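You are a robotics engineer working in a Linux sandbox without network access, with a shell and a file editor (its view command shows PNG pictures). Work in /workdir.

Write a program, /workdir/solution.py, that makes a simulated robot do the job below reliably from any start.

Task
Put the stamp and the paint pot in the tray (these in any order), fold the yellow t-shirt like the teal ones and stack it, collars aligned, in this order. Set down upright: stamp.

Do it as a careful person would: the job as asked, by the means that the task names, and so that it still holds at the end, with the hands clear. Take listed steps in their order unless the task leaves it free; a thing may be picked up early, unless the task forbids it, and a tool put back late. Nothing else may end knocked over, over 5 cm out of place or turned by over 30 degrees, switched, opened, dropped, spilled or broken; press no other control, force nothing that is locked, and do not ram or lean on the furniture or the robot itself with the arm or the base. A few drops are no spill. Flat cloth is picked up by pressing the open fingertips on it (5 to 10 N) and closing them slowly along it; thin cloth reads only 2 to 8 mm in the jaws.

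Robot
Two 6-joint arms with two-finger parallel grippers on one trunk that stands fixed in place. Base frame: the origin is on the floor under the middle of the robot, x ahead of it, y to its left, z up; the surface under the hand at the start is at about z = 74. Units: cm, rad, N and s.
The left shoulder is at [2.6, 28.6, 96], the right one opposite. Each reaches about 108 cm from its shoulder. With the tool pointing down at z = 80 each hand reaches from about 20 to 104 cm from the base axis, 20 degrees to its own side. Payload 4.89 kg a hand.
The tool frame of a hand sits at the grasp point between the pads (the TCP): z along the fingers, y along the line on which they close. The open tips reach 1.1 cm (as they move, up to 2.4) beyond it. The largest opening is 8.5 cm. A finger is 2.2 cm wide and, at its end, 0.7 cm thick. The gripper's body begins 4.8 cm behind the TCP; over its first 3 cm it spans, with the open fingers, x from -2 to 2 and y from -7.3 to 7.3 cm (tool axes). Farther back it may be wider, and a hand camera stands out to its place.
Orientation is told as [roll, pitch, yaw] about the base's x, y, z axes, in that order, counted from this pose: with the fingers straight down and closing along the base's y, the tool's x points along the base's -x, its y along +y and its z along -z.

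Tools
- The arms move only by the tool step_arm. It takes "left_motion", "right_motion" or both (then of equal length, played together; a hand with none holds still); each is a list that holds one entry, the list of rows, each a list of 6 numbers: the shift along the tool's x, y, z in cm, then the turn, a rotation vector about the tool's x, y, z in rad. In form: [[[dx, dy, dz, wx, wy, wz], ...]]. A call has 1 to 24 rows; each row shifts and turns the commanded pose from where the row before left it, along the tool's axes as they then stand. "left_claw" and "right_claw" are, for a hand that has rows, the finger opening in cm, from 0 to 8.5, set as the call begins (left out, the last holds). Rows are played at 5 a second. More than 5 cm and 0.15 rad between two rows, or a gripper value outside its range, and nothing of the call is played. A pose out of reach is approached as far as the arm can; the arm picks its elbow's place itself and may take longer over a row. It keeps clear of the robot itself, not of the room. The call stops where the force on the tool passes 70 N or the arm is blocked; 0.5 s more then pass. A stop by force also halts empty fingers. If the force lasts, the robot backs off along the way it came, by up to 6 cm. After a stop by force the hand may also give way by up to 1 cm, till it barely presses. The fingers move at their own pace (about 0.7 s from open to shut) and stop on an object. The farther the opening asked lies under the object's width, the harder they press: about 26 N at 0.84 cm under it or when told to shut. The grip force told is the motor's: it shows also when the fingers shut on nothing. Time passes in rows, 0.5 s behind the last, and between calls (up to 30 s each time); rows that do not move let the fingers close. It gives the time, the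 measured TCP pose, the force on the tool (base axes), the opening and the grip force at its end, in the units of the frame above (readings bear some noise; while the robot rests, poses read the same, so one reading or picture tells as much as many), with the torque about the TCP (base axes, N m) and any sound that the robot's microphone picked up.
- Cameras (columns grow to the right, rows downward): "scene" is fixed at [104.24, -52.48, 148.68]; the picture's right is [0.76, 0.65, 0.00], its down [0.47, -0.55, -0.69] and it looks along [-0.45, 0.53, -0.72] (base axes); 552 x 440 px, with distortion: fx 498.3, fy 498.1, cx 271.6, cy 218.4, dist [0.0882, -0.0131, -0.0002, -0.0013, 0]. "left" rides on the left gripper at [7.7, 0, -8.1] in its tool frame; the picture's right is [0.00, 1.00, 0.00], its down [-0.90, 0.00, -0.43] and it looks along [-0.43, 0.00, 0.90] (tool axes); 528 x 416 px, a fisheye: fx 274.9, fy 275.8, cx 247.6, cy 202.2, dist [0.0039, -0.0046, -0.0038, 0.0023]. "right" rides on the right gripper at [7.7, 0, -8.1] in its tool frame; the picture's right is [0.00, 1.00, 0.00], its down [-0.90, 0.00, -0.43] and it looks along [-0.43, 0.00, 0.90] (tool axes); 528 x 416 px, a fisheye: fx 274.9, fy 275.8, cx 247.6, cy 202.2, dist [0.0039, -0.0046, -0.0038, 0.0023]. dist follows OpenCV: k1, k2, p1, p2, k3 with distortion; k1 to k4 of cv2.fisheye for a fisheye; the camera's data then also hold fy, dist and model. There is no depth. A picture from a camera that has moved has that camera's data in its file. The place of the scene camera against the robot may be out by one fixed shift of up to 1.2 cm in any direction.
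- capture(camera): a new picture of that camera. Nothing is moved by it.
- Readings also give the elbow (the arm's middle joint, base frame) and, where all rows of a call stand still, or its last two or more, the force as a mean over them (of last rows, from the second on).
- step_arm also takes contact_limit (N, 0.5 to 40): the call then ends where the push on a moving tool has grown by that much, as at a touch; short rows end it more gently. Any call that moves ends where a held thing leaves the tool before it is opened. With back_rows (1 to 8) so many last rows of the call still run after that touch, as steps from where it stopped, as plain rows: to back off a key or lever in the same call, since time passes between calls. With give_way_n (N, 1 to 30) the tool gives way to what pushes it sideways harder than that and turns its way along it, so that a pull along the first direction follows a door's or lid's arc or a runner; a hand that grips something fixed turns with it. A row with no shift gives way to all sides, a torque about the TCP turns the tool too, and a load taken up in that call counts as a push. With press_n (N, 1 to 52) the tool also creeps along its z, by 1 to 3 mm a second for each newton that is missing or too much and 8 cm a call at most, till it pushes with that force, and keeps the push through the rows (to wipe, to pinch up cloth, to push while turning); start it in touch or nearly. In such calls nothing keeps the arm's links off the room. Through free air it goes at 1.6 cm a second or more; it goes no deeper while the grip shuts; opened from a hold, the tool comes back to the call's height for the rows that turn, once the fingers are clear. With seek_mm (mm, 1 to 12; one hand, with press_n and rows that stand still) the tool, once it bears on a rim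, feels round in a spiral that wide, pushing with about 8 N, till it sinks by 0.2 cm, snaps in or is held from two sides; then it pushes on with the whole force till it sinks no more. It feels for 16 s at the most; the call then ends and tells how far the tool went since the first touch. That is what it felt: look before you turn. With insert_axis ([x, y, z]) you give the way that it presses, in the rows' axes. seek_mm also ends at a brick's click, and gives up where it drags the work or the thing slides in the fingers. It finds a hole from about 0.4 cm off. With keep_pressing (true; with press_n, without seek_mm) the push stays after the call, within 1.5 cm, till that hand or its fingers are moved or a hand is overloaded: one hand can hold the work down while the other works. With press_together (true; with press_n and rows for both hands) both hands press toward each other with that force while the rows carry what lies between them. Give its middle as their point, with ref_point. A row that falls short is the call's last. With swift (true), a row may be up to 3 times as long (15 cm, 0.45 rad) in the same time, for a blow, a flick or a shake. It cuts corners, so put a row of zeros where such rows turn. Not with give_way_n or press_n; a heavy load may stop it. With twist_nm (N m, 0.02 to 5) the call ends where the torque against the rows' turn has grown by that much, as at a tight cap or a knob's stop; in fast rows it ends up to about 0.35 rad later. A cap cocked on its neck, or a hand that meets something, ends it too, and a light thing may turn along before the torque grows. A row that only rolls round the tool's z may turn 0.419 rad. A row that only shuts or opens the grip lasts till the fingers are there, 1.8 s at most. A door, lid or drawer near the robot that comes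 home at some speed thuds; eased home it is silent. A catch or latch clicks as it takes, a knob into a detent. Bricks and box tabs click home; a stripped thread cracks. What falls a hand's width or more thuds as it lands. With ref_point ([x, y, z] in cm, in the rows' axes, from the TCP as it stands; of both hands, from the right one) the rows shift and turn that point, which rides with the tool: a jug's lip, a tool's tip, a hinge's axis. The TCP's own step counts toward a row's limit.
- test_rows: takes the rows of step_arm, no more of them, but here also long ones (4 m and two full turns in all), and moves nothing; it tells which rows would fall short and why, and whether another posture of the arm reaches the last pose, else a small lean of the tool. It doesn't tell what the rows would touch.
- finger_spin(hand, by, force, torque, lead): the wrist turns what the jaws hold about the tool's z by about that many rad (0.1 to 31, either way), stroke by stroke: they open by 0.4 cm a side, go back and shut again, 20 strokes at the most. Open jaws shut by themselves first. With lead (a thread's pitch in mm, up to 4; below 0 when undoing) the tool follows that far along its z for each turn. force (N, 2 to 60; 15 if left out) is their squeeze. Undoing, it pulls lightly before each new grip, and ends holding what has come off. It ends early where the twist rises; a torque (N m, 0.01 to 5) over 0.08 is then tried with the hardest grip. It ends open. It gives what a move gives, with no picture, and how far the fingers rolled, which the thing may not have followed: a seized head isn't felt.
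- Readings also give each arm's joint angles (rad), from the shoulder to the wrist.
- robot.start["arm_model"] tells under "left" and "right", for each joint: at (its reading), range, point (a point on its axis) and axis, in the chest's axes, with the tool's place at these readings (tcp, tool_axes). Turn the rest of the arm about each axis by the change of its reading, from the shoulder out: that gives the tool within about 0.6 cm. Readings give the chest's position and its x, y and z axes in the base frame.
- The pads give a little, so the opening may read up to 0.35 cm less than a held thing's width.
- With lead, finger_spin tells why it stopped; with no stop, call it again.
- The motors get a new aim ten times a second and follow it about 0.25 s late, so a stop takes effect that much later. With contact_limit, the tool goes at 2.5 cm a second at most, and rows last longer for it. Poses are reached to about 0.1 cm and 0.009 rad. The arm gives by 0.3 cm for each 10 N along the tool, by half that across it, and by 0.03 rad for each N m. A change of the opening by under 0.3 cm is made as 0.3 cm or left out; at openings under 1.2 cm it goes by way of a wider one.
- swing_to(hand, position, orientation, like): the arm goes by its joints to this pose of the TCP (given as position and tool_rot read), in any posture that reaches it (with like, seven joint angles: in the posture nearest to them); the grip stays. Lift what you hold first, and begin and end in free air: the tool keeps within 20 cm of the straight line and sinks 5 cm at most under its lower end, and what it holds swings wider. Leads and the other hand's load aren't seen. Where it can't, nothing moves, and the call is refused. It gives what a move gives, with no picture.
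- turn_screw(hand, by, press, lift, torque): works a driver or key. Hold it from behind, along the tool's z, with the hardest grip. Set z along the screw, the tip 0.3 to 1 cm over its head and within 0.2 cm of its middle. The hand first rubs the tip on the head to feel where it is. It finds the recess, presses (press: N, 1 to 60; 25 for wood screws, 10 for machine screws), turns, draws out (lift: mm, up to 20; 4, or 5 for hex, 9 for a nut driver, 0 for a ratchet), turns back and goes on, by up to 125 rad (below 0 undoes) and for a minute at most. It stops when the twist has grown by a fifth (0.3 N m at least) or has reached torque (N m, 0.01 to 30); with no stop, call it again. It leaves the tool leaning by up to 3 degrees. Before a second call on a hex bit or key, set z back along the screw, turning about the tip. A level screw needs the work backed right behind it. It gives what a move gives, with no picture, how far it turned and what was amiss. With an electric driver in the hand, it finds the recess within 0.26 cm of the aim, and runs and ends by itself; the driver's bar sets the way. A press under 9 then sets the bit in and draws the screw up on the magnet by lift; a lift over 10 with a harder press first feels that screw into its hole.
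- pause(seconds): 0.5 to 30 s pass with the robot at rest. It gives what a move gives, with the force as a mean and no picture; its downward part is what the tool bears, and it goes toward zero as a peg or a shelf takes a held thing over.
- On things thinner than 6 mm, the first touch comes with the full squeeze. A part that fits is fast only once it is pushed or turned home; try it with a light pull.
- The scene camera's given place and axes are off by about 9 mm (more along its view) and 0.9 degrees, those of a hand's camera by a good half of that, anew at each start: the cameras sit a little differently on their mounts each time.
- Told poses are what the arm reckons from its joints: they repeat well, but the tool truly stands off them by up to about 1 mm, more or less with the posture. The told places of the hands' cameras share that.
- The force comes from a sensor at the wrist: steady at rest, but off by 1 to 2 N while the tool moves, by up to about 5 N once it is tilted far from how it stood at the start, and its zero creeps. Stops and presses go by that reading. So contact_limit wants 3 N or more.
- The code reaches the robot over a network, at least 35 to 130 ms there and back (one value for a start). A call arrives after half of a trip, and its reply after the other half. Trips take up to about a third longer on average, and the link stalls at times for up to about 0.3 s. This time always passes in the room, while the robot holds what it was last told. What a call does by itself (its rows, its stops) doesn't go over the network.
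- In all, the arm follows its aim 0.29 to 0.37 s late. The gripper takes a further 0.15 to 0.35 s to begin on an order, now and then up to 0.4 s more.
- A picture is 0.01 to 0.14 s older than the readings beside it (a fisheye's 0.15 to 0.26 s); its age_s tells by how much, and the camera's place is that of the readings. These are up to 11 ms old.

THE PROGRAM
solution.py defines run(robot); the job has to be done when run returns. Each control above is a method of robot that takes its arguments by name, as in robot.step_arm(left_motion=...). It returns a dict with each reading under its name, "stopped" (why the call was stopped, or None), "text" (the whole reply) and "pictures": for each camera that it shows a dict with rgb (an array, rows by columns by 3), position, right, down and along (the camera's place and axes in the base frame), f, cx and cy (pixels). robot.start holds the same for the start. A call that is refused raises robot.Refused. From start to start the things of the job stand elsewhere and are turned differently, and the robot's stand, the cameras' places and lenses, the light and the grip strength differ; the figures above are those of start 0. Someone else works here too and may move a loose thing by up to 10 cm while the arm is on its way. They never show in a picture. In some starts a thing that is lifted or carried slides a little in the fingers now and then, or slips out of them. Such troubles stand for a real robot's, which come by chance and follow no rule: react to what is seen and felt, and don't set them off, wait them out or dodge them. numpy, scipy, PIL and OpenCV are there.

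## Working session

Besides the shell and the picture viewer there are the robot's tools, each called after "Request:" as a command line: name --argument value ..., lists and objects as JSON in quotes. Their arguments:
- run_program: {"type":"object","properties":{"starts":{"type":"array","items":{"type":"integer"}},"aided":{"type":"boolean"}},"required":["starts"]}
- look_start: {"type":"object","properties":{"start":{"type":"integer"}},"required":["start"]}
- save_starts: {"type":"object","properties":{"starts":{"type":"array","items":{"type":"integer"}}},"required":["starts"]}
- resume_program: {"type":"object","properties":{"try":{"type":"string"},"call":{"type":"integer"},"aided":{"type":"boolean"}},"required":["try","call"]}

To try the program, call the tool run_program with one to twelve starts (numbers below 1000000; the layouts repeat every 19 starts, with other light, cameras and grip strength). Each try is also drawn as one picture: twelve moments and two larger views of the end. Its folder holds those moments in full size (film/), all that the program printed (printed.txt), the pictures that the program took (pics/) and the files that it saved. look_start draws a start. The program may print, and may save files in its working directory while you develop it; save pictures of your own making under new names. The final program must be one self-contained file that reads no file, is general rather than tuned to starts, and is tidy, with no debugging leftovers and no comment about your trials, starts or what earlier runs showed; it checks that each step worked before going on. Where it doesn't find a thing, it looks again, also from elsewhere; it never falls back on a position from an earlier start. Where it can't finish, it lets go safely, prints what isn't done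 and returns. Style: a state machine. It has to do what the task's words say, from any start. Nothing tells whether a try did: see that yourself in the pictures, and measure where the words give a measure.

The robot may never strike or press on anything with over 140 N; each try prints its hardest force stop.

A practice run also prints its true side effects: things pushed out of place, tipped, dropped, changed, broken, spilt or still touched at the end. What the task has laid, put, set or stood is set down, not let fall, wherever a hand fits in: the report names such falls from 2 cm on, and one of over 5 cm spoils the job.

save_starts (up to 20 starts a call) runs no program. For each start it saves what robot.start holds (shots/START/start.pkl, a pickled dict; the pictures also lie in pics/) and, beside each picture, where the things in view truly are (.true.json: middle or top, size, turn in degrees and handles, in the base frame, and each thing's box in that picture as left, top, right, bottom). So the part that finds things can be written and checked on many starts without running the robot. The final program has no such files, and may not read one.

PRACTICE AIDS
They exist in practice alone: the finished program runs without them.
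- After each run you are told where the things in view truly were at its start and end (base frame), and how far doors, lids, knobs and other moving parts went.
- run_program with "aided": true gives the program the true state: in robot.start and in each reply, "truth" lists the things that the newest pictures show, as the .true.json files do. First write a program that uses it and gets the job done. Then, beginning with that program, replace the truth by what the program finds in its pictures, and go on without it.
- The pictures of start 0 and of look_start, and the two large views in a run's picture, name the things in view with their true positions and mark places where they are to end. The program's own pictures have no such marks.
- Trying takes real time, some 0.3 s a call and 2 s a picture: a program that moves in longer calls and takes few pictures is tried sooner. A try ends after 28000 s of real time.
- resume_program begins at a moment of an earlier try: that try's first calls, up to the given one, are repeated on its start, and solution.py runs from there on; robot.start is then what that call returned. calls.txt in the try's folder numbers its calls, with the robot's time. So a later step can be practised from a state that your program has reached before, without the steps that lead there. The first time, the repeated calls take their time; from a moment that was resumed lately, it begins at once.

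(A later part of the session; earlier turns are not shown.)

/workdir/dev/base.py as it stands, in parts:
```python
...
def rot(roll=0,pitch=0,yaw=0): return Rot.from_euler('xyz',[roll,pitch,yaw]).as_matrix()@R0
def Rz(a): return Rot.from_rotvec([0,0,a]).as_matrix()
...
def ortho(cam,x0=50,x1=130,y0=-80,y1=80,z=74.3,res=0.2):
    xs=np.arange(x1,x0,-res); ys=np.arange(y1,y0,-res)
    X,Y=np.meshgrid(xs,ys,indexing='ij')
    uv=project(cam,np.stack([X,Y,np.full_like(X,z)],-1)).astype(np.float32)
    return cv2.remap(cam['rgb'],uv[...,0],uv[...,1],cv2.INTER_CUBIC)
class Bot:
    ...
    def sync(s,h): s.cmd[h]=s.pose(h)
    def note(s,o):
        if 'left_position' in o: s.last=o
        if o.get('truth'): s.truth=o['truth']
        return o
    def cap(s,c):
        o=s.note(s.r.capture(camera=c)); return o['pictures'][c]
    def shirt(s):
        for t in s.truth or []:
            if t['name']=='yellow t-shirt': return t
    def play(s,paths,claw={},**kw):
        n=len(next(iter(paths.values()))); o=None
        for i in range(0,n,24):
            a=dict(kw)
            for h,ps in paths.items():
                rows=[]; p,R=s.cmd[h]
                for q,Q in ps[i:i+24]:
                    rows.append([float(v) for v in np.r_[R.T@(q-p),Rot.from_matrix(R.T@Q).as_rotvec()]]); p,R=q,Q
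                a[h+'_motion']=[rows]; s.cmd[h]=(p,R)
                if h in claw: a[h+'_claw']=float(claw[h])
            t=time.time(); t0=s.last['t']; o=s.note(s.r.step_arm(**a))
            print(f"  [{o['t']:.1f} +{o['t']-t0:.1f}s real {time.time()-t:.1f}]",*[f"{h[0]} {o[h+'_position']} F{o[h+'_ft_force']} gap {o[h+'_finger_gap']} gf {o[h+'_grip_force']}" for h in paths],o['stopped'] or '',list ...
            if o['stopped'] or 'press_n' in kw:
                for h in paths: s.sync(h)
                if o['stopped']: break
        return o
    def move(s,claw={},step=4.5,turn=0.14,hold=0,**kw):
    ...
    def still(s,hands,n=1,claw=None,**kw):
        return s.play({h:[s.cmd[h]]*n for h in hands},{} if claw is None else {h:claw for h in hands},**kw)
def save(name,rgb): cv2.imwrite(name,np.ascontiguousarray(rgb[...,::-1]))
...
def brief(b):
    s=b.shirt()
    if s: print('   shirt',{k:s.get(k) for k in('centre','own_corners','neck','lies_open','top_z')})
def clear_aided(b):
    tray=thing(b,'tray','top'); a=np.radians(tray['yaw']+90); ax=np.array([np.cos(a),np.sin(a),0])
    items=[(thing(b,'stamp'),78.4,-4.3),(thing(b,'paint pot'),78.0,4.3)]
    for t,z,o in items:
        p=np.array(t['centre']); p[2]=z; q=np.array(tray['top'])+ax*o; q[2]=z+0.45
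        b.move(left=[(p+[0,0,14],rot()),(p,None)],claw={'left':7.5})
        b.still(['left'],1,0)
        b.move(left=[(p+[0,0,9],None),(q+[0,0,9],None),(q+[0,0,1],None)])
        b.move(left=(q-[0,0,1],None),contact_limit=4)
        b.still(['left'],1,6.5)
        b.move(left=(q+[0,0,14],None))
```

View /workdir/viz/a.png

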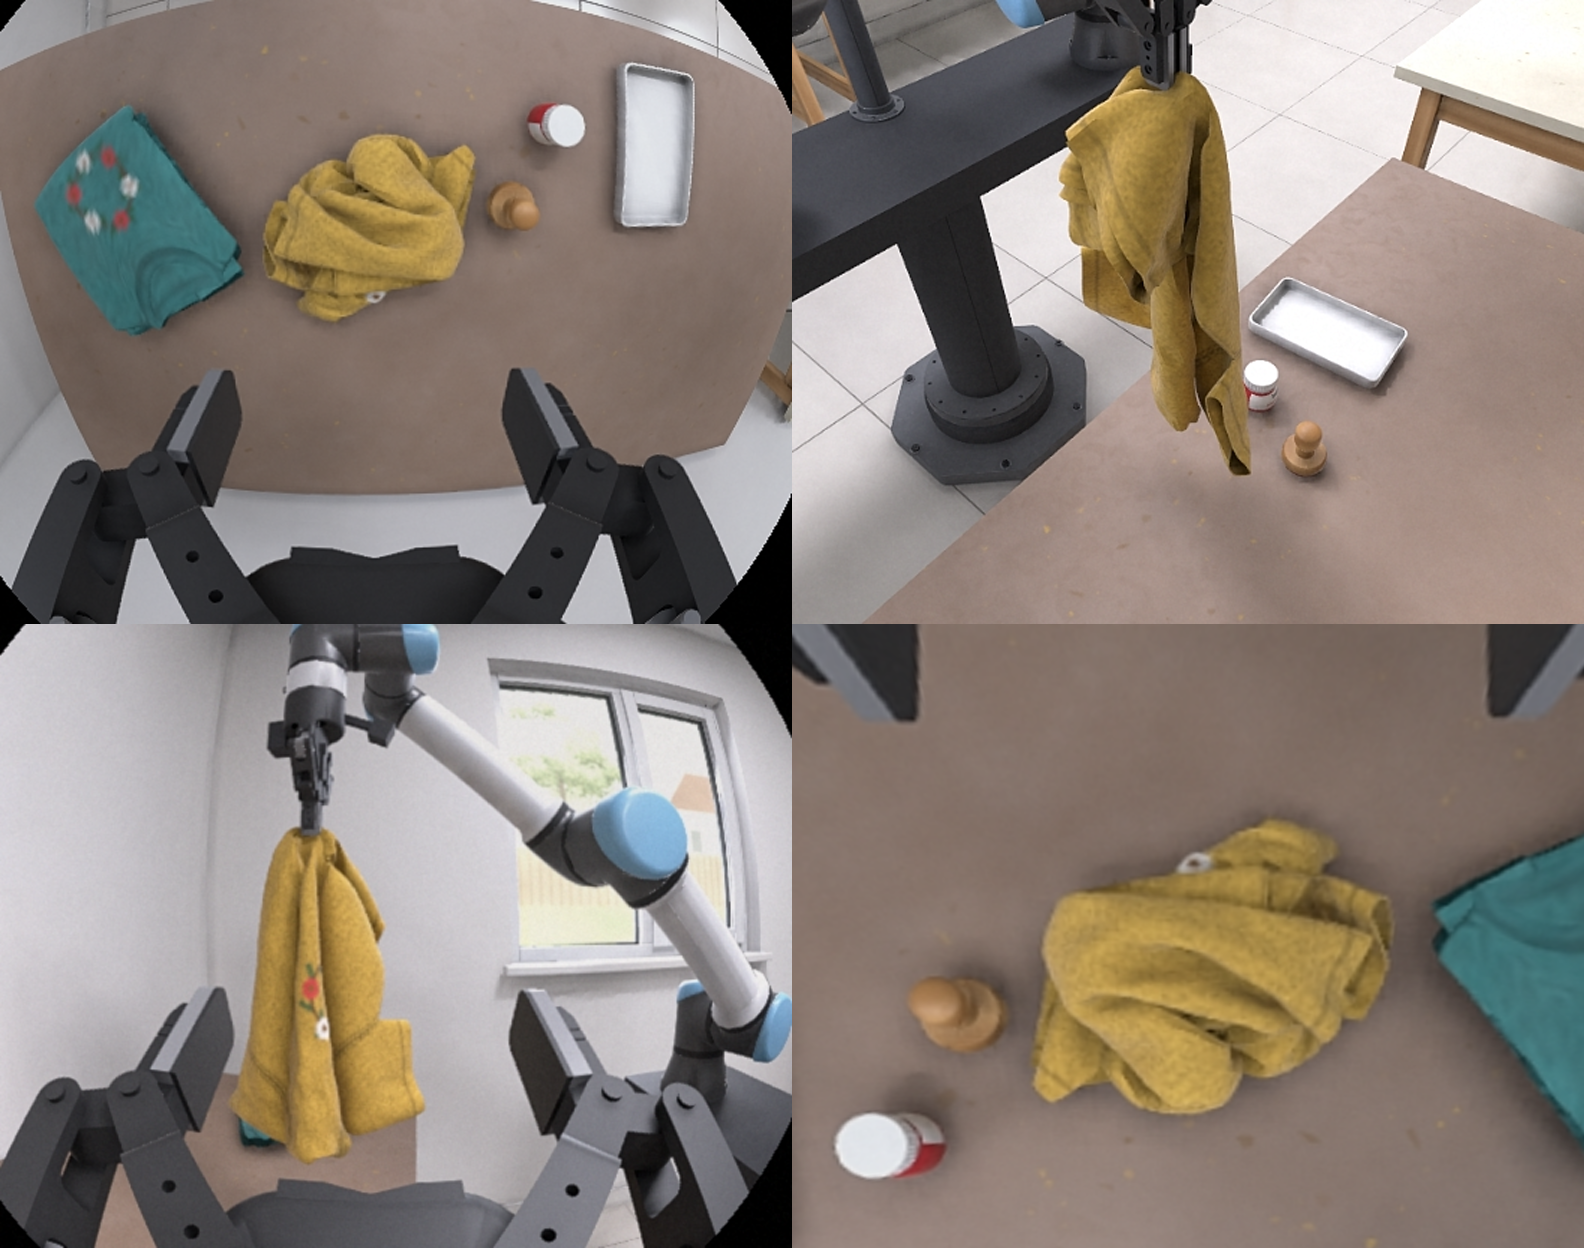

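View /workdir/runs/003_start0/film.png

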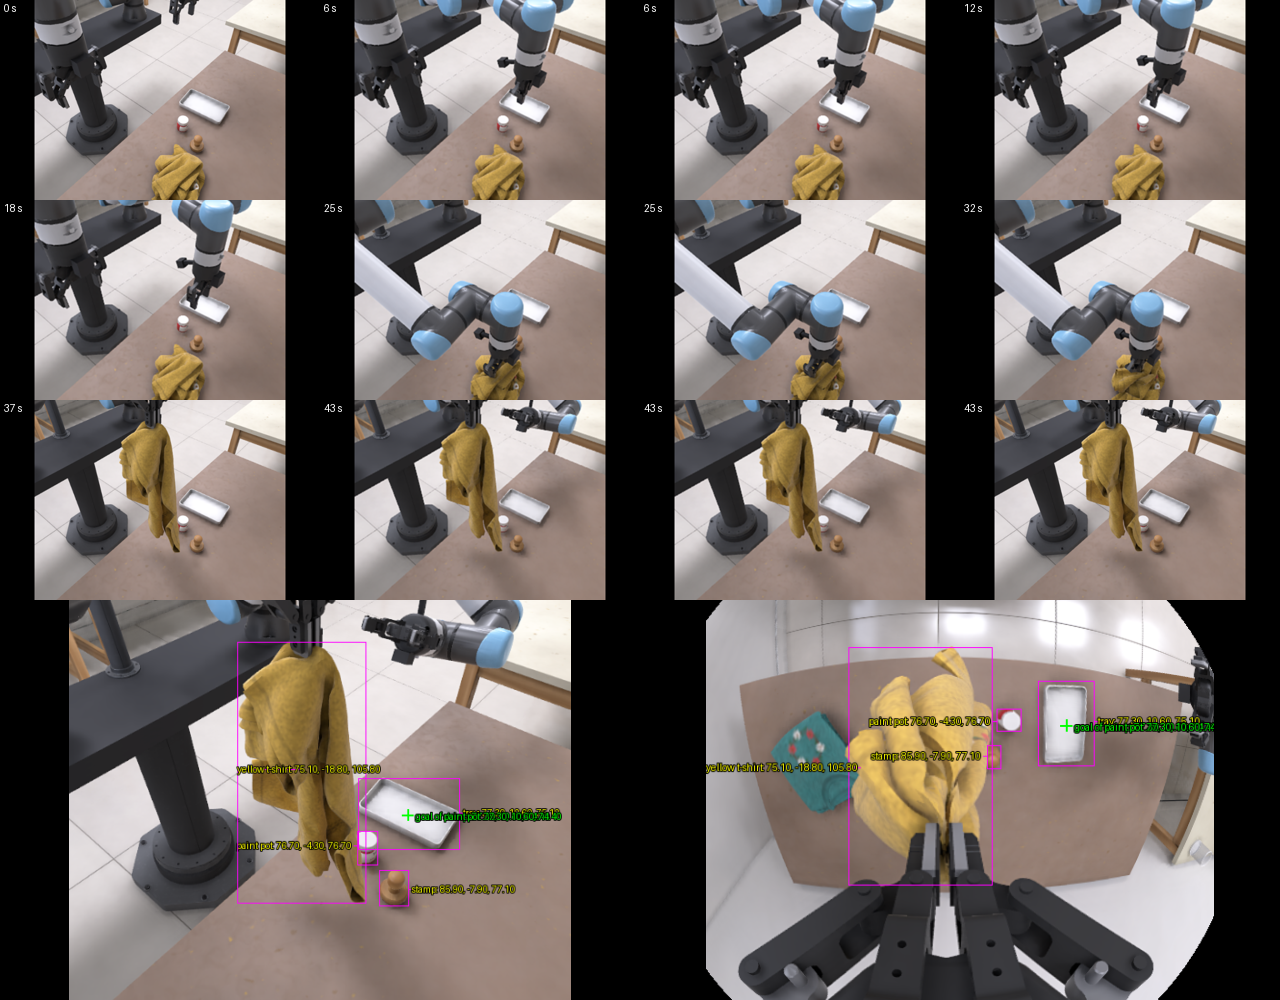

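```bash
cd /workdir; cat >> dev/base.py <<'E'
SIDE={'left':1.,'right':-1.}
def ik(h,p,R):
    """returns wrist distance from shoulder, joint-5 sine, points"""
    s=SIDE[h]; base=np.array([6,42*s,96.]); z=R[:,2]; W=np.asarray(p,float)-24.2*z; d=W-base
    r=np.hypot(d[0],d[1]); hd=np.arctan2(d[1],d[0])+s*np.arcsin(min(1,13.4/r))
    u=np.array([np.cos(hd),np.sin(hd),0]); n=np.array([-u[1],u[0],0])
    a=np.cross(z,n); sn=np.linalg.norm(a); a/=sn
    w=W-10*a-base; D=np.hypot(w@u,w[2])
    return D,sn
def lean_to(h,p,yaw=0,maxd=79.5):
    s=SIDE[h]; d=np.array([p[0]-6,p[1]-42*s]); hd=np.arctan2(d[1],d[0])+s*0.15
    ax=np.array([np.sin(hd),-np.cos(hd),0])
    for t in np.arange(0,1.3,0.05):
        R=Rot.from_rotvec(ax*t).as_matrix()@rot(0,0,yaw)
        if ik(h,p,R)[0]<maxd: return R,t
    return None,None
E
cat > /tmp/t.py <<'E'
import sys,pickle; sys.path.insert(0,'/workdir/dev')
from base import *
print(ik('left',(82.34,-4.84,94.61),rot()),ik('right',(74.77,-19.15,126.13),rot()),ik('left',(60.37,14.08,108.5),rot()))
for y in (-40,-20,0,10,20,30):
    print(y,[ (x,None if lean_to('right',(x,y,75.5))[1] is None else round(np.degrees(lean_to('right',(x,y,75.5))[1]))) for x in range(60,116,5)])
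ims=[]
for s in range(19):
    d=pickle.load(open(f'/workdir/shots/{s}/start.pkl','rb'))
    o=[ortho(d['pictures'][c],40,140,-90,90,74,0.45) for c in('right','left','scene')]
    im=np.zeros_like(o[0])
    mid=int((90-(d['left_position'][1]+d['right_position'][1])/2)/0.45)
    im[:,:mid]=o[1][:,:mid]; im[:,mid:]=o[0][:,mid:]
    m=im.max(2)<70; im[m]=o[2][m]; im=im.copy()
    for x in(60,80,100): cv2.line(im,(0,int((140-x)/.45)),(400,int((140-x)/.45)),(0,0,255),1)
    for y in(-40,0,40): cv2.line(im,(int((90-y)/.45),0),(int((90-y)/.45),300),(0,0,255),1)
    cv2.putText(im,str(s),(5,25),0,.8,(255,0,0),2); ims.append(im)
ims.append(ims[0]*0)
save('/workdir/viz/a.png',np.vstack([np.hstack(ims[i:i+4]) for i in range(0,20,4)]))
E
python3 /tmp/t.py
```

```text
(np.float64(81.80092278881737), np.float64(1.0)) (np.float64(81.84914349282649), np.float64(1.0)) (np.float64(61.727615891980555), np.float64(0.9999999999999999))
-40 [(60, 0), (65, 0), (70, 0), (75, 0), (80, 0), (85, 0), (90, 0), (95, 0), (100, 11), (105, 26), (110, 49), (115, None)]
-20 [(60, 0), (65, 0), (70, 0), (75, 0), (80, 0), (85, 0), (90, 0), (95, 6), (100, 17), (105, 34), (110, None), (115, None)]
0 [(60, 0), (65, 0), (70, 0), (75, 0), (80, 0), (85, 0), (90, 9), (95, 23), (100, 40), (105, None), (110, None), (115, None)]
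10 [(60, 0), (65, 0), (70, 0), (75, 0), (80, 3), (85, 11), (90, 23), (95, 40), (100, None), (105, None), (110, None), (115, None)]
20 [(60, 0), (65, 0), (70, 0), (75, 6), (80, 17), (85, 29), (90, 54), (95, None), (100, None), (105, None), (110, None), (115, None)]
30 [(60, 0), (65, 9), (70, 17), (75, 26), (80, 43), (85, None), (90, None), (95, None), (100, None), (105, None), (110, None), (115, None)]
```

View /workdir/viz/a.png

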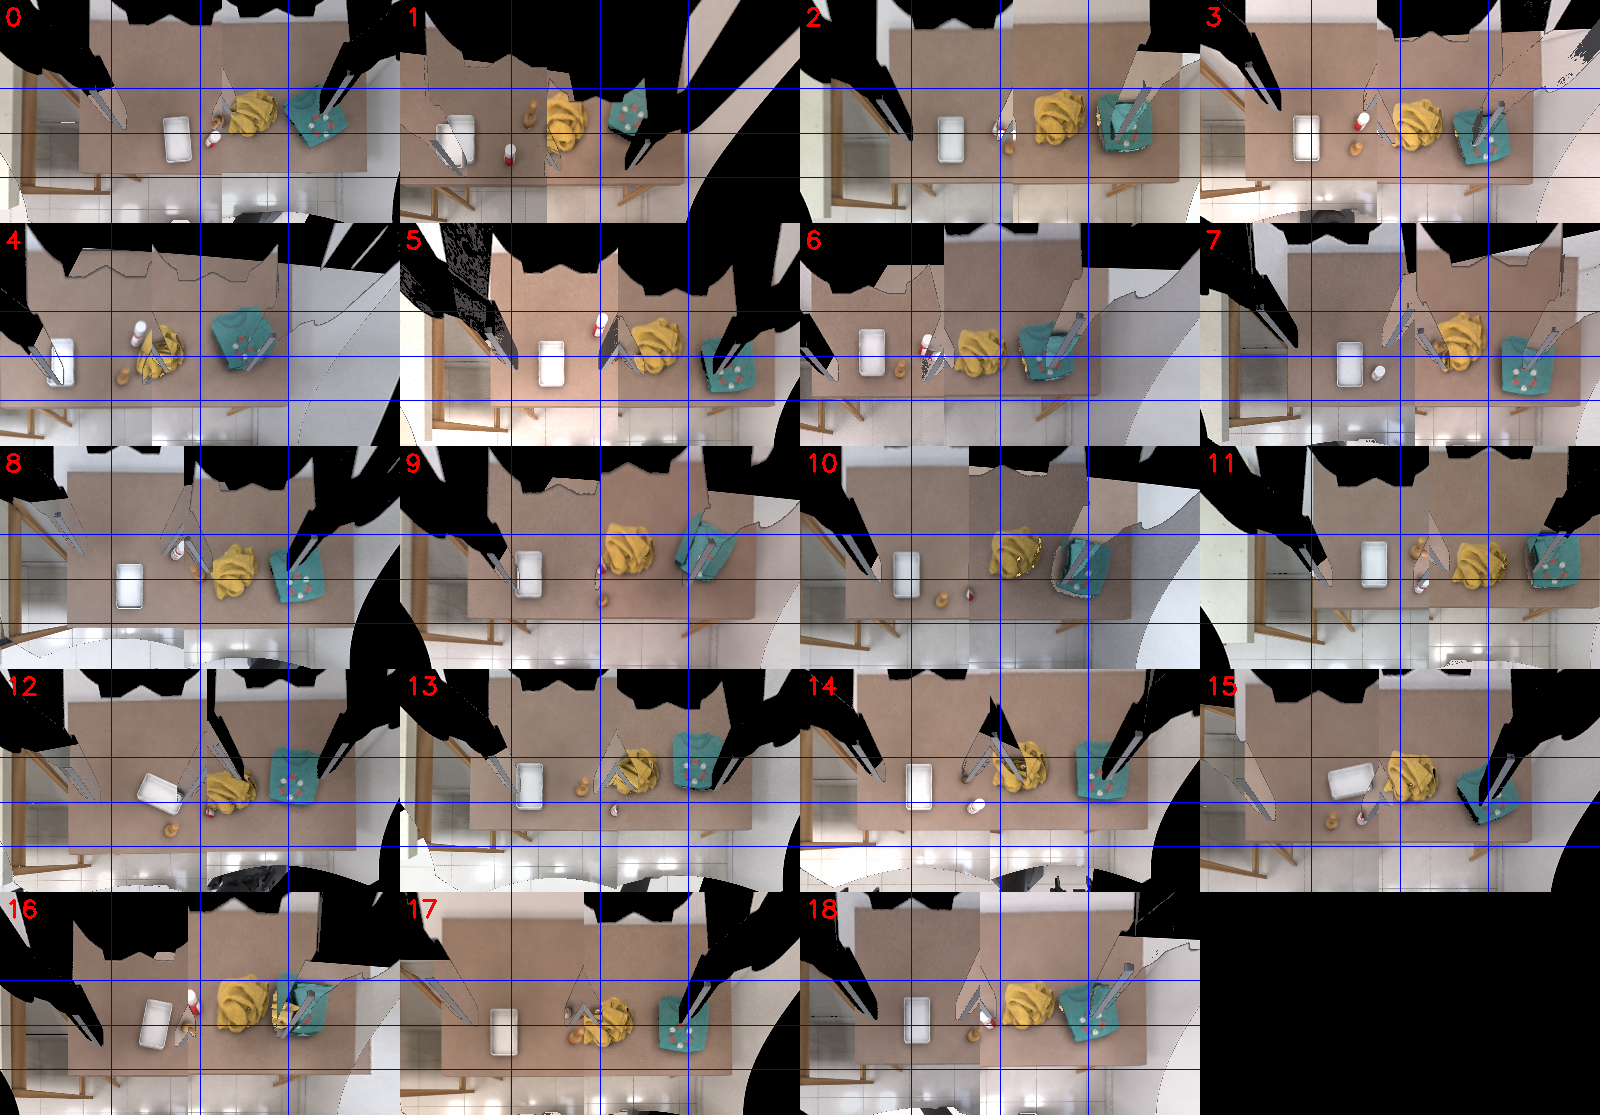

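```bash
cd /workdir; python3 - <<'E'
s=open('dev/base.py').read()
s=s.replace("""            if o['stopped'] or 'press_n' in kw:
                for h in paths: s.sync(h)
                if o['stopped']: break
""","""            short=[h for h in paths if np.linalg.norm(s.pose(h)[0]-s.cmd[h][0])>1.0]
            if short and not o['stopped']: print('   SHORT',short,[s.cmd[h][0].round(1) for h in short],o['text'][:0])
            if o['stopped'] or 'press_n' in kw or short:
                for h in paths: s.sync(h)
                if o['stopped']: break
""")
s+='''
OTHER={'left':'right','right':'left'}
def lean(h,p,t,yaw=0):
    s=SIDE[h]; d=np.array([p[0]-6,p[1]-42*s]); hd=np.arctan2(d[1],d[0])+s*0.15
    return Rot.from_rotvec(np.array([np.sin(hd),-np.cos(hd),0])*t).as_matrix()@rot(0,0,yaw)
def pose(h,p,yaw=0,tmin=0):
    R,t=lean_to(h,p,yaw)
    assert R is not None,(h,p)
    return (np.array(p,float),lean(h,p,max(t,tmin),yaw))
def yellow(rgb):
    f=cv2.GaussianBlur(rgb,(0,0),0.8).astype(np.float32); r,g,bl=f[...,0],f[...,1],f[...,2]; s=r+g+bl+1
    return ((g-bl)/s>0.15)&((r-g)/s<0.14)&((r-g)/s>0)&(s>60)
def biggest(m):
    n,l,st,_=cv2.connectedComponentsWithStats(m.astype(np.uint8))
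    return l==1+np.argmax(st[1:,4]) if n>1 else m
def ortho_pts(m,x1=130,y1=80,res=0.2):
    i,j=np.nonzero(m); return np.stack([x1-i*res,y1-j*res],1)
def rays(cam,uv):
    uv=np.asarray(uv,np.float64).reshape(-1,1,2); K=np.array([[cam['f'],0,cam['cx']],[0,cam['fy'],cam['cy']],[0,0,1]])
    if cam['model']=='fisheye':
        a=(uv[:,0]-[cam['cx'],cam['cy']])/[cam['f'],cam['fy']]; td=np.linalg.norm(a,axis=1)+1e-9; t=td.copy(); k=cam['dist']
        for _ in range(5): t2=t*t; t=td/(1+t2*(k[0]+t2*(k[1]+t2*(k[2]+t2*k[3]))))
        v=np.c_[a/td[:,None]*np.sin(t)[:,None],np.cos(t)]
    else:
        a=cv2.undistortPoints(uv,K,np.array(cam['dist']))[:,0]; v=np.c_[a,np.ones(len(a))]
    d=v@np.stack([cam['right'],cam['down'],cam['along']]); return d/np.linalg.norm(d,axis=1,keepdims=True)
def pinch(b,tg,opening=4,press=7,ztop=79,n=1):
    """tg: {hand:(xy,yaw)}"""
    ps={h:pose(h,(*xy,76.5),yaw) for h,(xy,yaw) in tg.items()}
    b.move(claw={h:opening for h in tg},**{h:[(p+[0,0,10],R),(np.r_[p[:2],ztop],R)] for h,(p,R) in ps.items()})
    for h,(p,R) in ps.items(): b.move(contact_limit=4,**{h:(np.r_[p[:2],74.5],R)})
    b.still(list(tg),n,0,press_n=press)
'''
s=s.replace("""        b.move(left=[(p+[0,0,14],rot()),(p,None)],claw={'left':7.5})""","""        R=pose('left',p+[0,0,14])[1]
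        b.move(left=[(p+[0,0,14],R),(p,None)],claw={'left':7.5})""")
open('dev/base.py','w').write(s)
E
cat > /tmp/e.py <<'E'
def run(robot):
    print('wall',time.time())
    b=Bot(robot)
    clear_aided(b)
    c=np.array(b.shirt()['centre']); X=75; Y=c[1]+12
    b.move(left=pose('left',(65,40,115)),right=[pose('right',(c[0]-2,c[1]+2,95)),pose('right',(c[0]-2,c[1]+2,81))],claw={'left':8.5,'right':4}) if 0 else None
    b.move(left=pose('left',(65,40,115)),right=pose('right',(c[0]-2,c[1]+2,90)),claw={'left':8.5,'right':4})
    b.move(right=((c[0]-2,c[1]+2,80),None))
    b.still(['right'],1,0)
    b.move(right=[pose('right',(X,c[1],105)),pose('right',(X,Y,128),0,0.5),pose('right',(X,Y-30,98),0,0.3)])
    b.move(left=pose('left',(X,Y+3,110)))
    p=b.cap('left'); brief(b); o=ortho(p); save('o1.png',o)
    P=ortho_pts(biggest(yellow(o))); tip=P[np.argmax(P[:,1])]; near=P[np.linalg.norm(P-tip,axis=1)<5].mean(0); print(tip,near)
    pinch(b,{'left':(near,0)})
    print(b.last['text'])
    b.cap('left'); brief(b)
    b.move(right=pose('right',(X,Y-32,105),0,0.3),left=((None,None)),claw={'right':8.5})
    b.move(left=[pose('left',(X,Y,110)),pose('left',(X,Y,145),0,0.8)],right=[pose('right',(60,Y-40,105),0,0.3),(np.array([55,Y-40,110]),Rz(1.1)@rot(0,-1.1,0))])
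    b.cap('right'); brief(b)
    print('wall',time.time())
E
cat dev/base.py /tmp/e.py > solution.py
```

```text
(no output)
```

Request:
run_program --starts '[3,17]' --aided true

```text
start 3: the program ran to its end; ended at 59 s after 25 calls; force stops 0; side effects: market tee is still touched; picture: runs/004_start3/film.png
truly, at the start (base frame, cm): stamp middle [71.4, 20.8, 77.1], turned -14.0 degrees; tray top [76.0, 42.0, 74.4], turned -90.0 degrees; paint pot middle [82.2, 19.0, 76.7], turned 34.0 degrees; yellow t-shirt middle [81.6, -7.6, 77.0], its own corners (two of the hem, then the upper outer ends) [[74.0, -4.9, 74.2], [80.3, -10.4, 74.5], [79.8, -16.0, 74.1], [76.8, 1.7, 74.1]], the middle of its top edge [91.3, -10.8, 74.9], 18% lying open; tray middle [76.0, 42.0, 75.1], turned -90.0 degrees; folded teal t-shirt middle [77.5, -34.8, 77.1], turned -77.0 degrees; folded teal t-shirt middle [78.9, -34.6, 75.0], turned -79.0 degrees
truly, at the end (base frame, cm): stamp middle [86.4, 25.7, 76.1], turned -23.0 degrees; tray top [76.0, 42.0, 74.4], turned -90.0 degrees; paint pot middle [80.2, 42.0, 77.1], turned 34.0 degrees; yellow t-shirt middle [75.8, 2.8, 122.0], its own corners (two of the hem, then the upper outer ends) [[70.2, 2.6, 97.5], [77.2, 0.7, 100.4], [81.8, 2.9, 123.6], [76.4, 10.4, 115.3]], the middle of its top edge [75.4, 4.9, 140.6], 10% lying open; folded teal t-shirt middle [77.5, -34.8, 77.1], turned -77.0 degrees; folded teal t-shirt middle [78.9, -34.6, 75.0], turned -79.0 degrees
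31.6 +2.2s real 8.1] r [79.6, -5.6, 80.1] F[0.4, 0.1, 1.6] gap 4.01 gf 0.1  []
  [37.2 +5.6s real 35.8] r [79.61, -5.58, 80.09] F[0.3, -0.1, 0.3] gap 0.27 gf 8.1  []
  [42.3 +5.1s real 30.7] r [74.99, -25.52, 98.02] F[-0.7, 1.2, 0.3] gap 0.27 gf 8.1  []
  [45.5 +3.2s real 15.2] l [75.15, 7.33, 109.83] F[0.1, -0.2, -0.1] gap 8.53 gf 0.0  []
   shirt {'centre': [76.6, -18.5, 81.3], 'own_corners': [[69.7, -27.4, 79.3], [78.1, -28.3, 79.3], [86.8, -19.0, 74.1], [64.7, -8.8, 74.1]], 'neck': [77.4, -7.8, 74.2], 'lies_open': 0.24, 'top_z': 96.9}
[81.2 -4. ] [80.71106291 -6.69848156]
  [49.0 +3.5s real 17.8] l [80.79, -6.67, 78.75] F[-0.4, -0.2, 0.8] gap 4.05 gf 0.0  []
  [50.9 +1.9s real 12.2] l [80.85, -6.7, 76.86] F[-0.3, -0.7, 2.8] gap 4.08 gf 0.6 stopped in row 1 (left hand): the force on the tool changed by as much as was asked; the commanded pose now lies on the row's line, as far along as the tool got []
  [52.3 +1.4s real 12.7] l [80.84, -6.79, 76.95] F[-0.2, -1.0, 7.5] gap 0.54 gf 38.2  []
t: 52.3
left_position: [80.84, -6.79, 76.95]
left_tool_rot: [-0.004, 0.0, 0.002]
left_ft_force: [-0.2, -1.0, 7.5]
left_wrist_torque: [-0.1, -0.02, 0.02]
left_finger_gap: 0.54
left_grip_force: 38.2
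left_joint angles: [0.426, 1.234, 0.0, 0.565, 1.799, 1.567, 0.428]
left_elbow: [42.2, 24.79, 110.01]
right_position: [74.98, -25.5, 98.02]
right_tool_rot: [0.026, -0.3, -0.007]
right_ft_force: [-0.8, 1.1, -0.4]
right_wrist_torque: [-0.1, -0.06, -0.04]
right_finger_gap: 0.27
right_grip_force: 7.4
right_joint angles: [0.04, 0.421, 0.0, 1.588, 2.311, 1.559, 0.045]
right_elbow: [23.3, -40.61, 134.78]
left joints allow a turn about the tool's z of: [3.491, -2.618]
chest position: [-0.03, -0.01, 96.0]
chest axes: [[1.0, 0.0, 0.0002], [0.0, 1.0, 0.0], [-0.0002, 0.0, 1.0]]
   shirt {'centre': [76.6, -17.9, 80.9], 'own_corners': [[69.5, -27.0, 79.3], [78.0, -28.1, 79.2], [86.9, -19.1, 74.1], [64.3, -8.9, 74.1]], 'neck': [77.2, -7.2, 74.1], 'lies_open': 0.24, 'top_z': 96.9}
  [54.0 +1.7s real 16.7] l [80.84, -6.78, 76.94] F[0.0, -0.5, 7.8] gap 0.54 gf 37.6 r [74.93, -27.52, 105.04] F[-1.1, 0.8, 0.4] gap 8.53 gf 0.0  []
  [58.5 +4.5s real 30.1] l [75.12, 4.01, 144.73] F[-0.1, 0.1, -0.2] gap 0.51 gf 37.6 r [54.99, -35.41, 109.99] F[-2.0, 0.5, -1.0] gap 8.53 gf 0.0  []
   shirt {'centre': [75.8, 2.8, 122.0], 'own_corners': [[70.3, 2.6, 97.6], [77.3, 0.6, 100.4], [81.8, 2.9, 123.6], [76.4, 10.3, 115.3]], 'neck': [75.4, 4.9, 140.6], 'lies_open': 0.1, 'top_z': 144.3}
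wall 1798129751.2841904

start 17: the program ran to its end; ended at 59 s after 25 calls; force stops 0; side effects: market tee is still touched; picture: runs/004_start17/film.png
truly, at the start (base frame, cm): stamp middle [74.1, 12.0, 77.1], turned 46.0 degrees; tray top [76.0, 42.0, 74.4], turned -90.0 degrees; paint pot middle [85.6, 12.4, 76.7], turned 37.0 degrees; yellow t-shirt middle [80.4, -4.4, 77.0], its own corners (two of the hem, then the upper outer ends) [[72.8, -2.0, 74.2], [79.2, -7.2, 74.5], [78.8, -12.9, 74.1], [75.4, 4.8, 74.1]], the middle of its top edge [90.2, -7.4, 74.9], 18% lying open; tray middle [76.0, 42.0, 75.1], turned -90.0 degrees; folded teal t-shirt middle [79.5, -36.1, 77.1], turned -94.0 degrees; folded teal t-shirt middle [80.4, -37.3, 75.0], turned -97.0 degrees
truly, at the end (base frame, cm): stamp middle [71.7, 42.0, 77.5], turned 46.0 degrees; tray top [76.0, 42.0, 74.4], turned -90.0 degrees; paint pot middle [80.3, 42.1, 77.1], turned 42.0 degrees; yellow t-shirt middle [78.5, 6.3, 116.3], its own corners (two of the hem, then the upper outer ends) [[77.1, 6.2, 107.6], [73.1, 7.4, 91.3], [86.0, 2.3, 95.7], [77.2, 6.9, 143.1]], the middle of its top edge [79.0, 11.0, 119.4], 11% lying open; folded teal t-shirt middle [79.5, -36.1, 77.1], turned -94.0 degrees; folded teal t-shirt middle [80.4, -37.3, 75.0], turned -97.0 degrees
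[]
  [29.0 +2.1s real 10.3] r [78.43, -2.52, 80.03] F[-0.1, -0.1, 1.7] gap 4.02 gf 0.1  []
  [34.7 +5.7s real 37.1] r [78.39, -2.51, 79.97] F[-0.1, -0.1, 1.4] gap 0.31 gf 7.9  []
  [39.7 +5.0s real 30.9] r [74.99, -22.51, 98.02] F[-0.3, 0.4, 0.1] gap 0.27 gf 7.4  []
  [42.6 +2.9s real 14.0] l [75.09, 10.58, 110.05] F[0.0, -0.3, 0.4] gap 8.5 gf 0.0  []
   shirt {'centre': [75.9, -14.3, 80.4], 'own_corners': [[68.1, -22.7, 79.8], [77.4, -25.5, 75.2], [82.4, -4.3, 74.1], [69.4, -0.6, 74.1]], 'neck': [74.8, -6.2, 74.2], 'lies_open': 0.22, 'top_z': 96.5}
[68.6  0.4] [69.49446367 -2.14602076]
  [45.2 +2.6s real 10.9] l [69.44, -2.14, 79.05] F[-0.1, -0.3, 0.5] gap 3.98 gf 0.0  []
  [47.3 +2.1s real 10.4] l [69.47, -2.2, 76.51] F[0.2, -0.7, 3.0] gap 4.02 gf 0.8 stopped in row 1 (left hand): the force on the tool changed by as much as was asked; the commanded pose now lies on the row's line, as far along as the tool got []
  [52.9 +5.6s real 34.8] l [69.5, -2.21, 76.63] F[0.0, -1.5, 6.5] gap 0.47 gf 10.2  []
t: 52.9
left_position: [69.5, -2.21, 76.63]
left_tool_rot: [-0.005, 0.0, 0.0]
left_ft_force: [0.0, -1.5, 6.5]
left_wrist_torque: [-0.05, 0.02, 0.0]
left_finger_gap: 0.47
left_grip_force: 10.2
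left_joint angles: [0.433, 0.902, 0.0, 1.248, 2.154, 1.567, 0.433]
left_elbow: [36.0, 27.42, 122.31]
right_position: [74.98, -22.47, 98.03]
right_tool_rot: [0.044, -0.298, -0.005]
right_ft_force: [-0.4, -0.1, -0.4]
right_wrist_torque: [0.04, -0.03, 0.0]
right_finger_gap: 0.27
right_grip_force: 7.8
right_joint angles: [0.082, 0.436, 0.0, 1.562, 2.3, 1.552, 0.082]
right_elbow: [23.89, -39.8, 134.5]
left joints allow a turn about the tool's z of: [3.491, -2.618]
chest position: [-0.02, -0.01, 96.01]
chest axes: [[1.0, 0.0, 0.0001], [0.0, 1.0, 0.0], [-0.0001, 0.0, 1.0]]
   shirt {'centre': [75.9, -14.0, 80.3], 'own_corners': [[68.0, -22.8, 79.8], [77.4, -25.5, 75.1], [82.4, -4.3, 74.1], [69.8, -2.1, 74.1]], 'neck': [74.8, -6.2, 74.2], 'lies_open': 0.21, 'top_z': 96.5}
  [54.6 +1.7s real 11.7] l [69.49, -2.2, 76.63] F[-0.1, -1.1, 6.5] gap 0.47 gf 9.9 r [74.92, -24.52, 105.03] F[0.1, 0.3, 0.0] gap 8.46 gf 0.1  []
  [58.9 +4.3s real 23.4] l [75.21, 7.35, 144.74] F[-0.5, -1.0, 0.9] gap 0.43 gf 9.6 r [55.02, -32.54, 109.99] F[2.2, -0.3, -1.3] gap 8.46 gf 0.0  []
   shirt {'centre': [78.6, 6.3, 116.3], 'own_corners': [[77.1, 6.2, 107.6], [73.2, 7.3, 91.3], [86.0, 2.1, 95.8], [77.2, 6.9, 143.1]], 'neck': [79.1, 10.9, 119.4], 'lies_open': 0.11, 'top_z': 144.9}
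wall 1798129757.2285316
```

```bash
cd /workdir; for d in $(ls -d runs/* | tail -2); do echo $d; grep wall $d/printed.txt; done; grep -v "^left_\|^right_\|^chest" $(ls -d runs/* | tail -2|head -1)/printed.txt
```

```text
runs/004_start17
wall 1798129543.6985147
wall 1798129757.2285316
runs/004_start3
wall 1798129544.1082397
wall 1798129751.2841904
wall 1798129543.6985147
  [2.9 +2.9s real 1.9] l [74.13, 11.92, 78.44] F[0.3, -0.2, 0.4] gap 7.53 gf 0.0  []
  [4.5 +1.6s real 1.3] l [74.11, 12.01, 78.4] F[0.4, -0.1, 0.5] gap 2.92 gf 36.1  []
  [7.4 +2.9s real 2.5] l [71.73, 42.03, 79.83] F[0.5, -0.2, 0.3] gap 2.92 gf 36.4  []
  [8.8 +1.4s real 1.9] l [71.75, 42.0, 78.8] F[0.0, -0.5, 1.5] gap 2.92 gf 35.7 stopped in row 1 (left hand): the force on the tool changed by as much as was asked; the commanded pose now lies on the row's line, as far along as the tool got []
  [10.2 +1.4s real 1.4] l [71.74, 42.0, 78.8] F[0.1, -0.2, 0.6] gap 6.55 gf 0.0  []
  [11.7 +1.5s real 0.9] l [71.69, 42.02, 92.78] F[0.2, -0.1, 0.1] gap 6.55 gf 0.1  []
  [14.7 +3.0s real 1.8] l [85.56, 12.42, 77.97] F[0.1, -0.2, 0.5] gap 7.57 gf 0.0  []
  [16.9 +2.2s real 2.7] l [85.56, 12.4, 77.9] F[0.2, 0.0, 0.3] gap 4.13 gf 34.9  []
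  [19.8 +2.9s real 3.2] l [80.3, 42.05, 79.37] F[-0.2, -0.3, -0.3] gap 4.06 gf 33.5  []
  [21.1 +1.3s real 1.9] l [80.33, 42.04, 78.55] F[0.6, -0.3, 1.6] gap 4.06 gf 32.9 stopped in row 1 (left hand): the force on the tool changed by as much as was asked; the commanded pose now lies on the row's line, as far along as the tool got []
  [22.6 +1.5s real 1.2] l [80.33, 42.04, 78.55] F[0.2, -0.2, 0.6] gap 6.55 gf 0.1  []
  [24.0 +1.4s real 1.2] l [80.27, 41.96, 92.46] F[0.1, -0.1, -0.3] gap 6.55 gf 0.1  []
  [26.9 +2.9s real 2.1] l [65.15, 39.93, 114.98] F[0.2, 0.0, 0.6] gap 8.5 gf 0.1 r [78.37, -2.52, 90.08] F[-0.3, 0.0, 0.1] gap 4.02 gf 0.1  []
  [29.0 +2.1s real 10.3] r [78.43, -2.52, 80.03] F[-0.1, -0.1, 1.7] gap 4.02 gf 0.1  []
  [34.7 +5.7s real 37.1] r [78.39, -2.51, 79.97] F[-0.1, -0.1, 1.4] gap 0.31 gf 7.9  []
  [39.7 +5.0s real 30.9] r [74.99, -22.51, 98.02] F[-0.3, 0.4, 0.1] gap 0.27 gf 7.4  []
  [42.6 +2.9s real 14.0] l [75.09, 10.58, 110.05] F[0.0, -0.3, 0.4] gap 8.5 gf 0.0  []
   shirt {'centre': [75.9, -14.3, 80.4], 'own_corners': [[68.1, -22.7, 79.8], [77.4, -25.5, 75.2], [82.4, -4.3, 74.1], [69.4, -0.6, 74.1]], 'neck': [74.8, -6.2, 74.2], 'lies_open': 0.22, 'top_z': 96.5}
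[68.6  0.4] [69.49446367 -2.14602076]
  [45.2 +2.6s real 10.9] l [69.44, -2.14, 79.05] F[-0.1, -0.3, 0.5] gap 3.98 gf 0.0  []
  [47.3 +2.1s real 10.4] l [69.47, -2.2, 76.51] F[0.2, -0.7, 3.0] gap 4.02 gf 0.8 stopped in row 1 (left hand): the force on the tool changed by as much as was asked; the commanded pose now lies on the row's line, as far along as the tool got []
  [52.9 +5.6s real 34.8] l [69.5, -2.21, 76.63] F[0.0, -1.5, 6.5] gap 0.47 gf 10.2  []
t: 52.9
left joints allow a turn about the tool's z of: [3.491, -2.618]
   shirt {'centre': [75.9, -14.0, 80.3], 'own_corners': [[68.0, -22.8, 79.8], [77.4, -25.5, 75.1], [82.4, -4.3, 74.1], [69.8, -2.1, 74.1]], 'neck': [74.8, -6.2, 74.2], 'lies_open': 0.21, 'top_z': 96.5}
  [54.6 +1.7s real 11.7] l [69.49, -2.2, 76.63] F[-0.1, -1.1, 6.5] gap 0.47 gf 9.9 r [74.92, -24.52, 105.03] F[0.1, 0.3, 0.0] gap 8.46 gf 0.1  []
  [58.9 +4.3s real 23.4] l [75.21, 7.35, 144.74] F[-0.5, -1.0, 0.9] gap 0.43 gf 9.6 r [55.02, -32.54, 109.99] F[2.2, -0.3, -1.3] gap 8.46 gf 0.0  []
   shirt {'centre': [78.6, 6.3, 116.3], 'own_corners': [[77.1, 6.2, 107.6], [73.2, 7.3, 91.3], [86.0, 2.1, 95.8], [77.2, 6.9, 143.1]], 'neck': [79.1, 10.9, 119.4], 'lies_open': 0.11, 'top_z': 144.9}
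wall 1798129757.2285316
```

```bash
cd /workdir; head -16 runs/004_start3/printed.txt | cut -c1-150; cat > dev/sheet.py <<'E'
import sys,cv2,numpy as np,glob
def sheet(fs,out='/workdir/viz/a.png',cols=3,w=528,h=416):
    ims=[]
    for f in fs:
        a=cv2.imread(f); s=min(w/a.shape[1],h/a.shape[0]); a=cv2.resize(a,None,fx=s,fy=s,interpolation=cv2.INTER_AREA if s<1 else cv2.INTER_CUBIC)
        im=np.zeros((h,w,3),np.uint8); im[:min(h,a.shape[0]),:min(w,a.shape[1])]=a[:h,:w]
        p=f.split('/'); r=[x for x in p if '_start' in x]
        cv2.putText(im,(r[0].replace('start','')+' ' if r else '')+p[-1][:-4],(4,14),0,.5,(0,0,255),1,cv2.LINE_AA); ims.append(im)
    while len(ims)%cols: ims.append(ims[0]*0)
    cv2.imwrite(out,np.vstack([np.hstack(ims[i:i+cols]) for i in range(0,len(ims),cols)]))
if __name__=='__main__':
    a=sys.argv[1:]; kw={}
    while a and '=' in a[0]:
        k,v=a.pop(0).split('='); kw[k]=v if k=='out' else int(v)
    sheet(a,**kw)
E
python3 dev/sheet.py runs/004_start3/pics/0[1-9]*.png runs/004_start17/pics/0[1-9]*.png
```

```text
wall 1798129544.1082397
  [2.5 +2.5s real 1.4] l [71.45, 20.79, 78.4] F[-0.2, 0.6, 0.3] gap 7.51 gf 0.0  []
  [4.3 +1.8s real 1.2] l [71.44, 20.8, 78.39] F[-0.1, 0.2, 1.4] gap 2.96 gf 37.6  []
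  [6.4 +2.1s real 1.8] l [71.7, 40.96, 87.84] F[-0.5, -0.3, -0.2] gap 0.0 gf 20.5 stopped in row 7 (left hand): the held thing left the tool; the comm
  [11.1 +4.7s real 3.8] l [71.69, 41.98, 77.84] F[-0.4, -0.1, 0.7] gap 0.0 gf 20.2  []
  [12.9 +1.8s real 1.0] l [71.69, 41.97, 77.85] F[-0.1, -0.2, 0.7] gap 6.56 gf 0.1  []
  [14.4 +1.5s real 1.3] l [71.65, 41.96, 92.85] F[0.2, 0.2, -0.3] gap 6.56 gf 0.1  []
  [17.1 +2.7s real 1.5] l [82.2, 19.0, 77.98] F[-0.1, 0.4, 0.3] gap 7.55 gf 0.1  []
  [19.5 +2.4s real 2.5] l [82.19, 18.99, 78.0] F[0.0, 0.3, 0.7] gap 4.11 gf 36.7  []
  [22.2 +2.7s real 2.8] l [80.27, 42.0, 79.53] F[0.0, -0.2, -0.2] gap 4.11 gf 37.5  []
  [23.6 +1.4s real 1.4] l [80.25, 42.0, 78.39] F[0.3, 0.1, 1.4] gap 4.11 gf 37.1 stopped in row 1 (left hand): the force on the tool changed by as muc
  [25.1 +1.5s real 1.1] l [80.24, 42.0, 78.39] F[0.1, -0.1, 0.2] gap 6.56 gf 0.2  []
  [26.5 +1.4s real 1.2] l [80.34, 41.97, 92.4] F[-0.2, -0.2, -0.1] gap 6.56 gf 0.0  []
  [29.4 +2.9s real 1.6] l [65.15, 39.92, 115.0] F[0.3, 0.0, 0.0] gap 8.53 gf 0.0 r [79.58, -5.62, 90.13] F[0.0, 0.1, -0.2] gap 4.01 gf 0.1  []
  [31.6 +2.2s real 8.1] r [79.6, -5.6, 80.1] F[0.4, 0.1, 1.6] gap 4.01 gf 0.1  []
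  [37.2 +5.6s real 35.8] r [79.61, -5.58, 80.09] F[0.3, -0.1, 0.3] gap 0.27 gf 8.1  []
```

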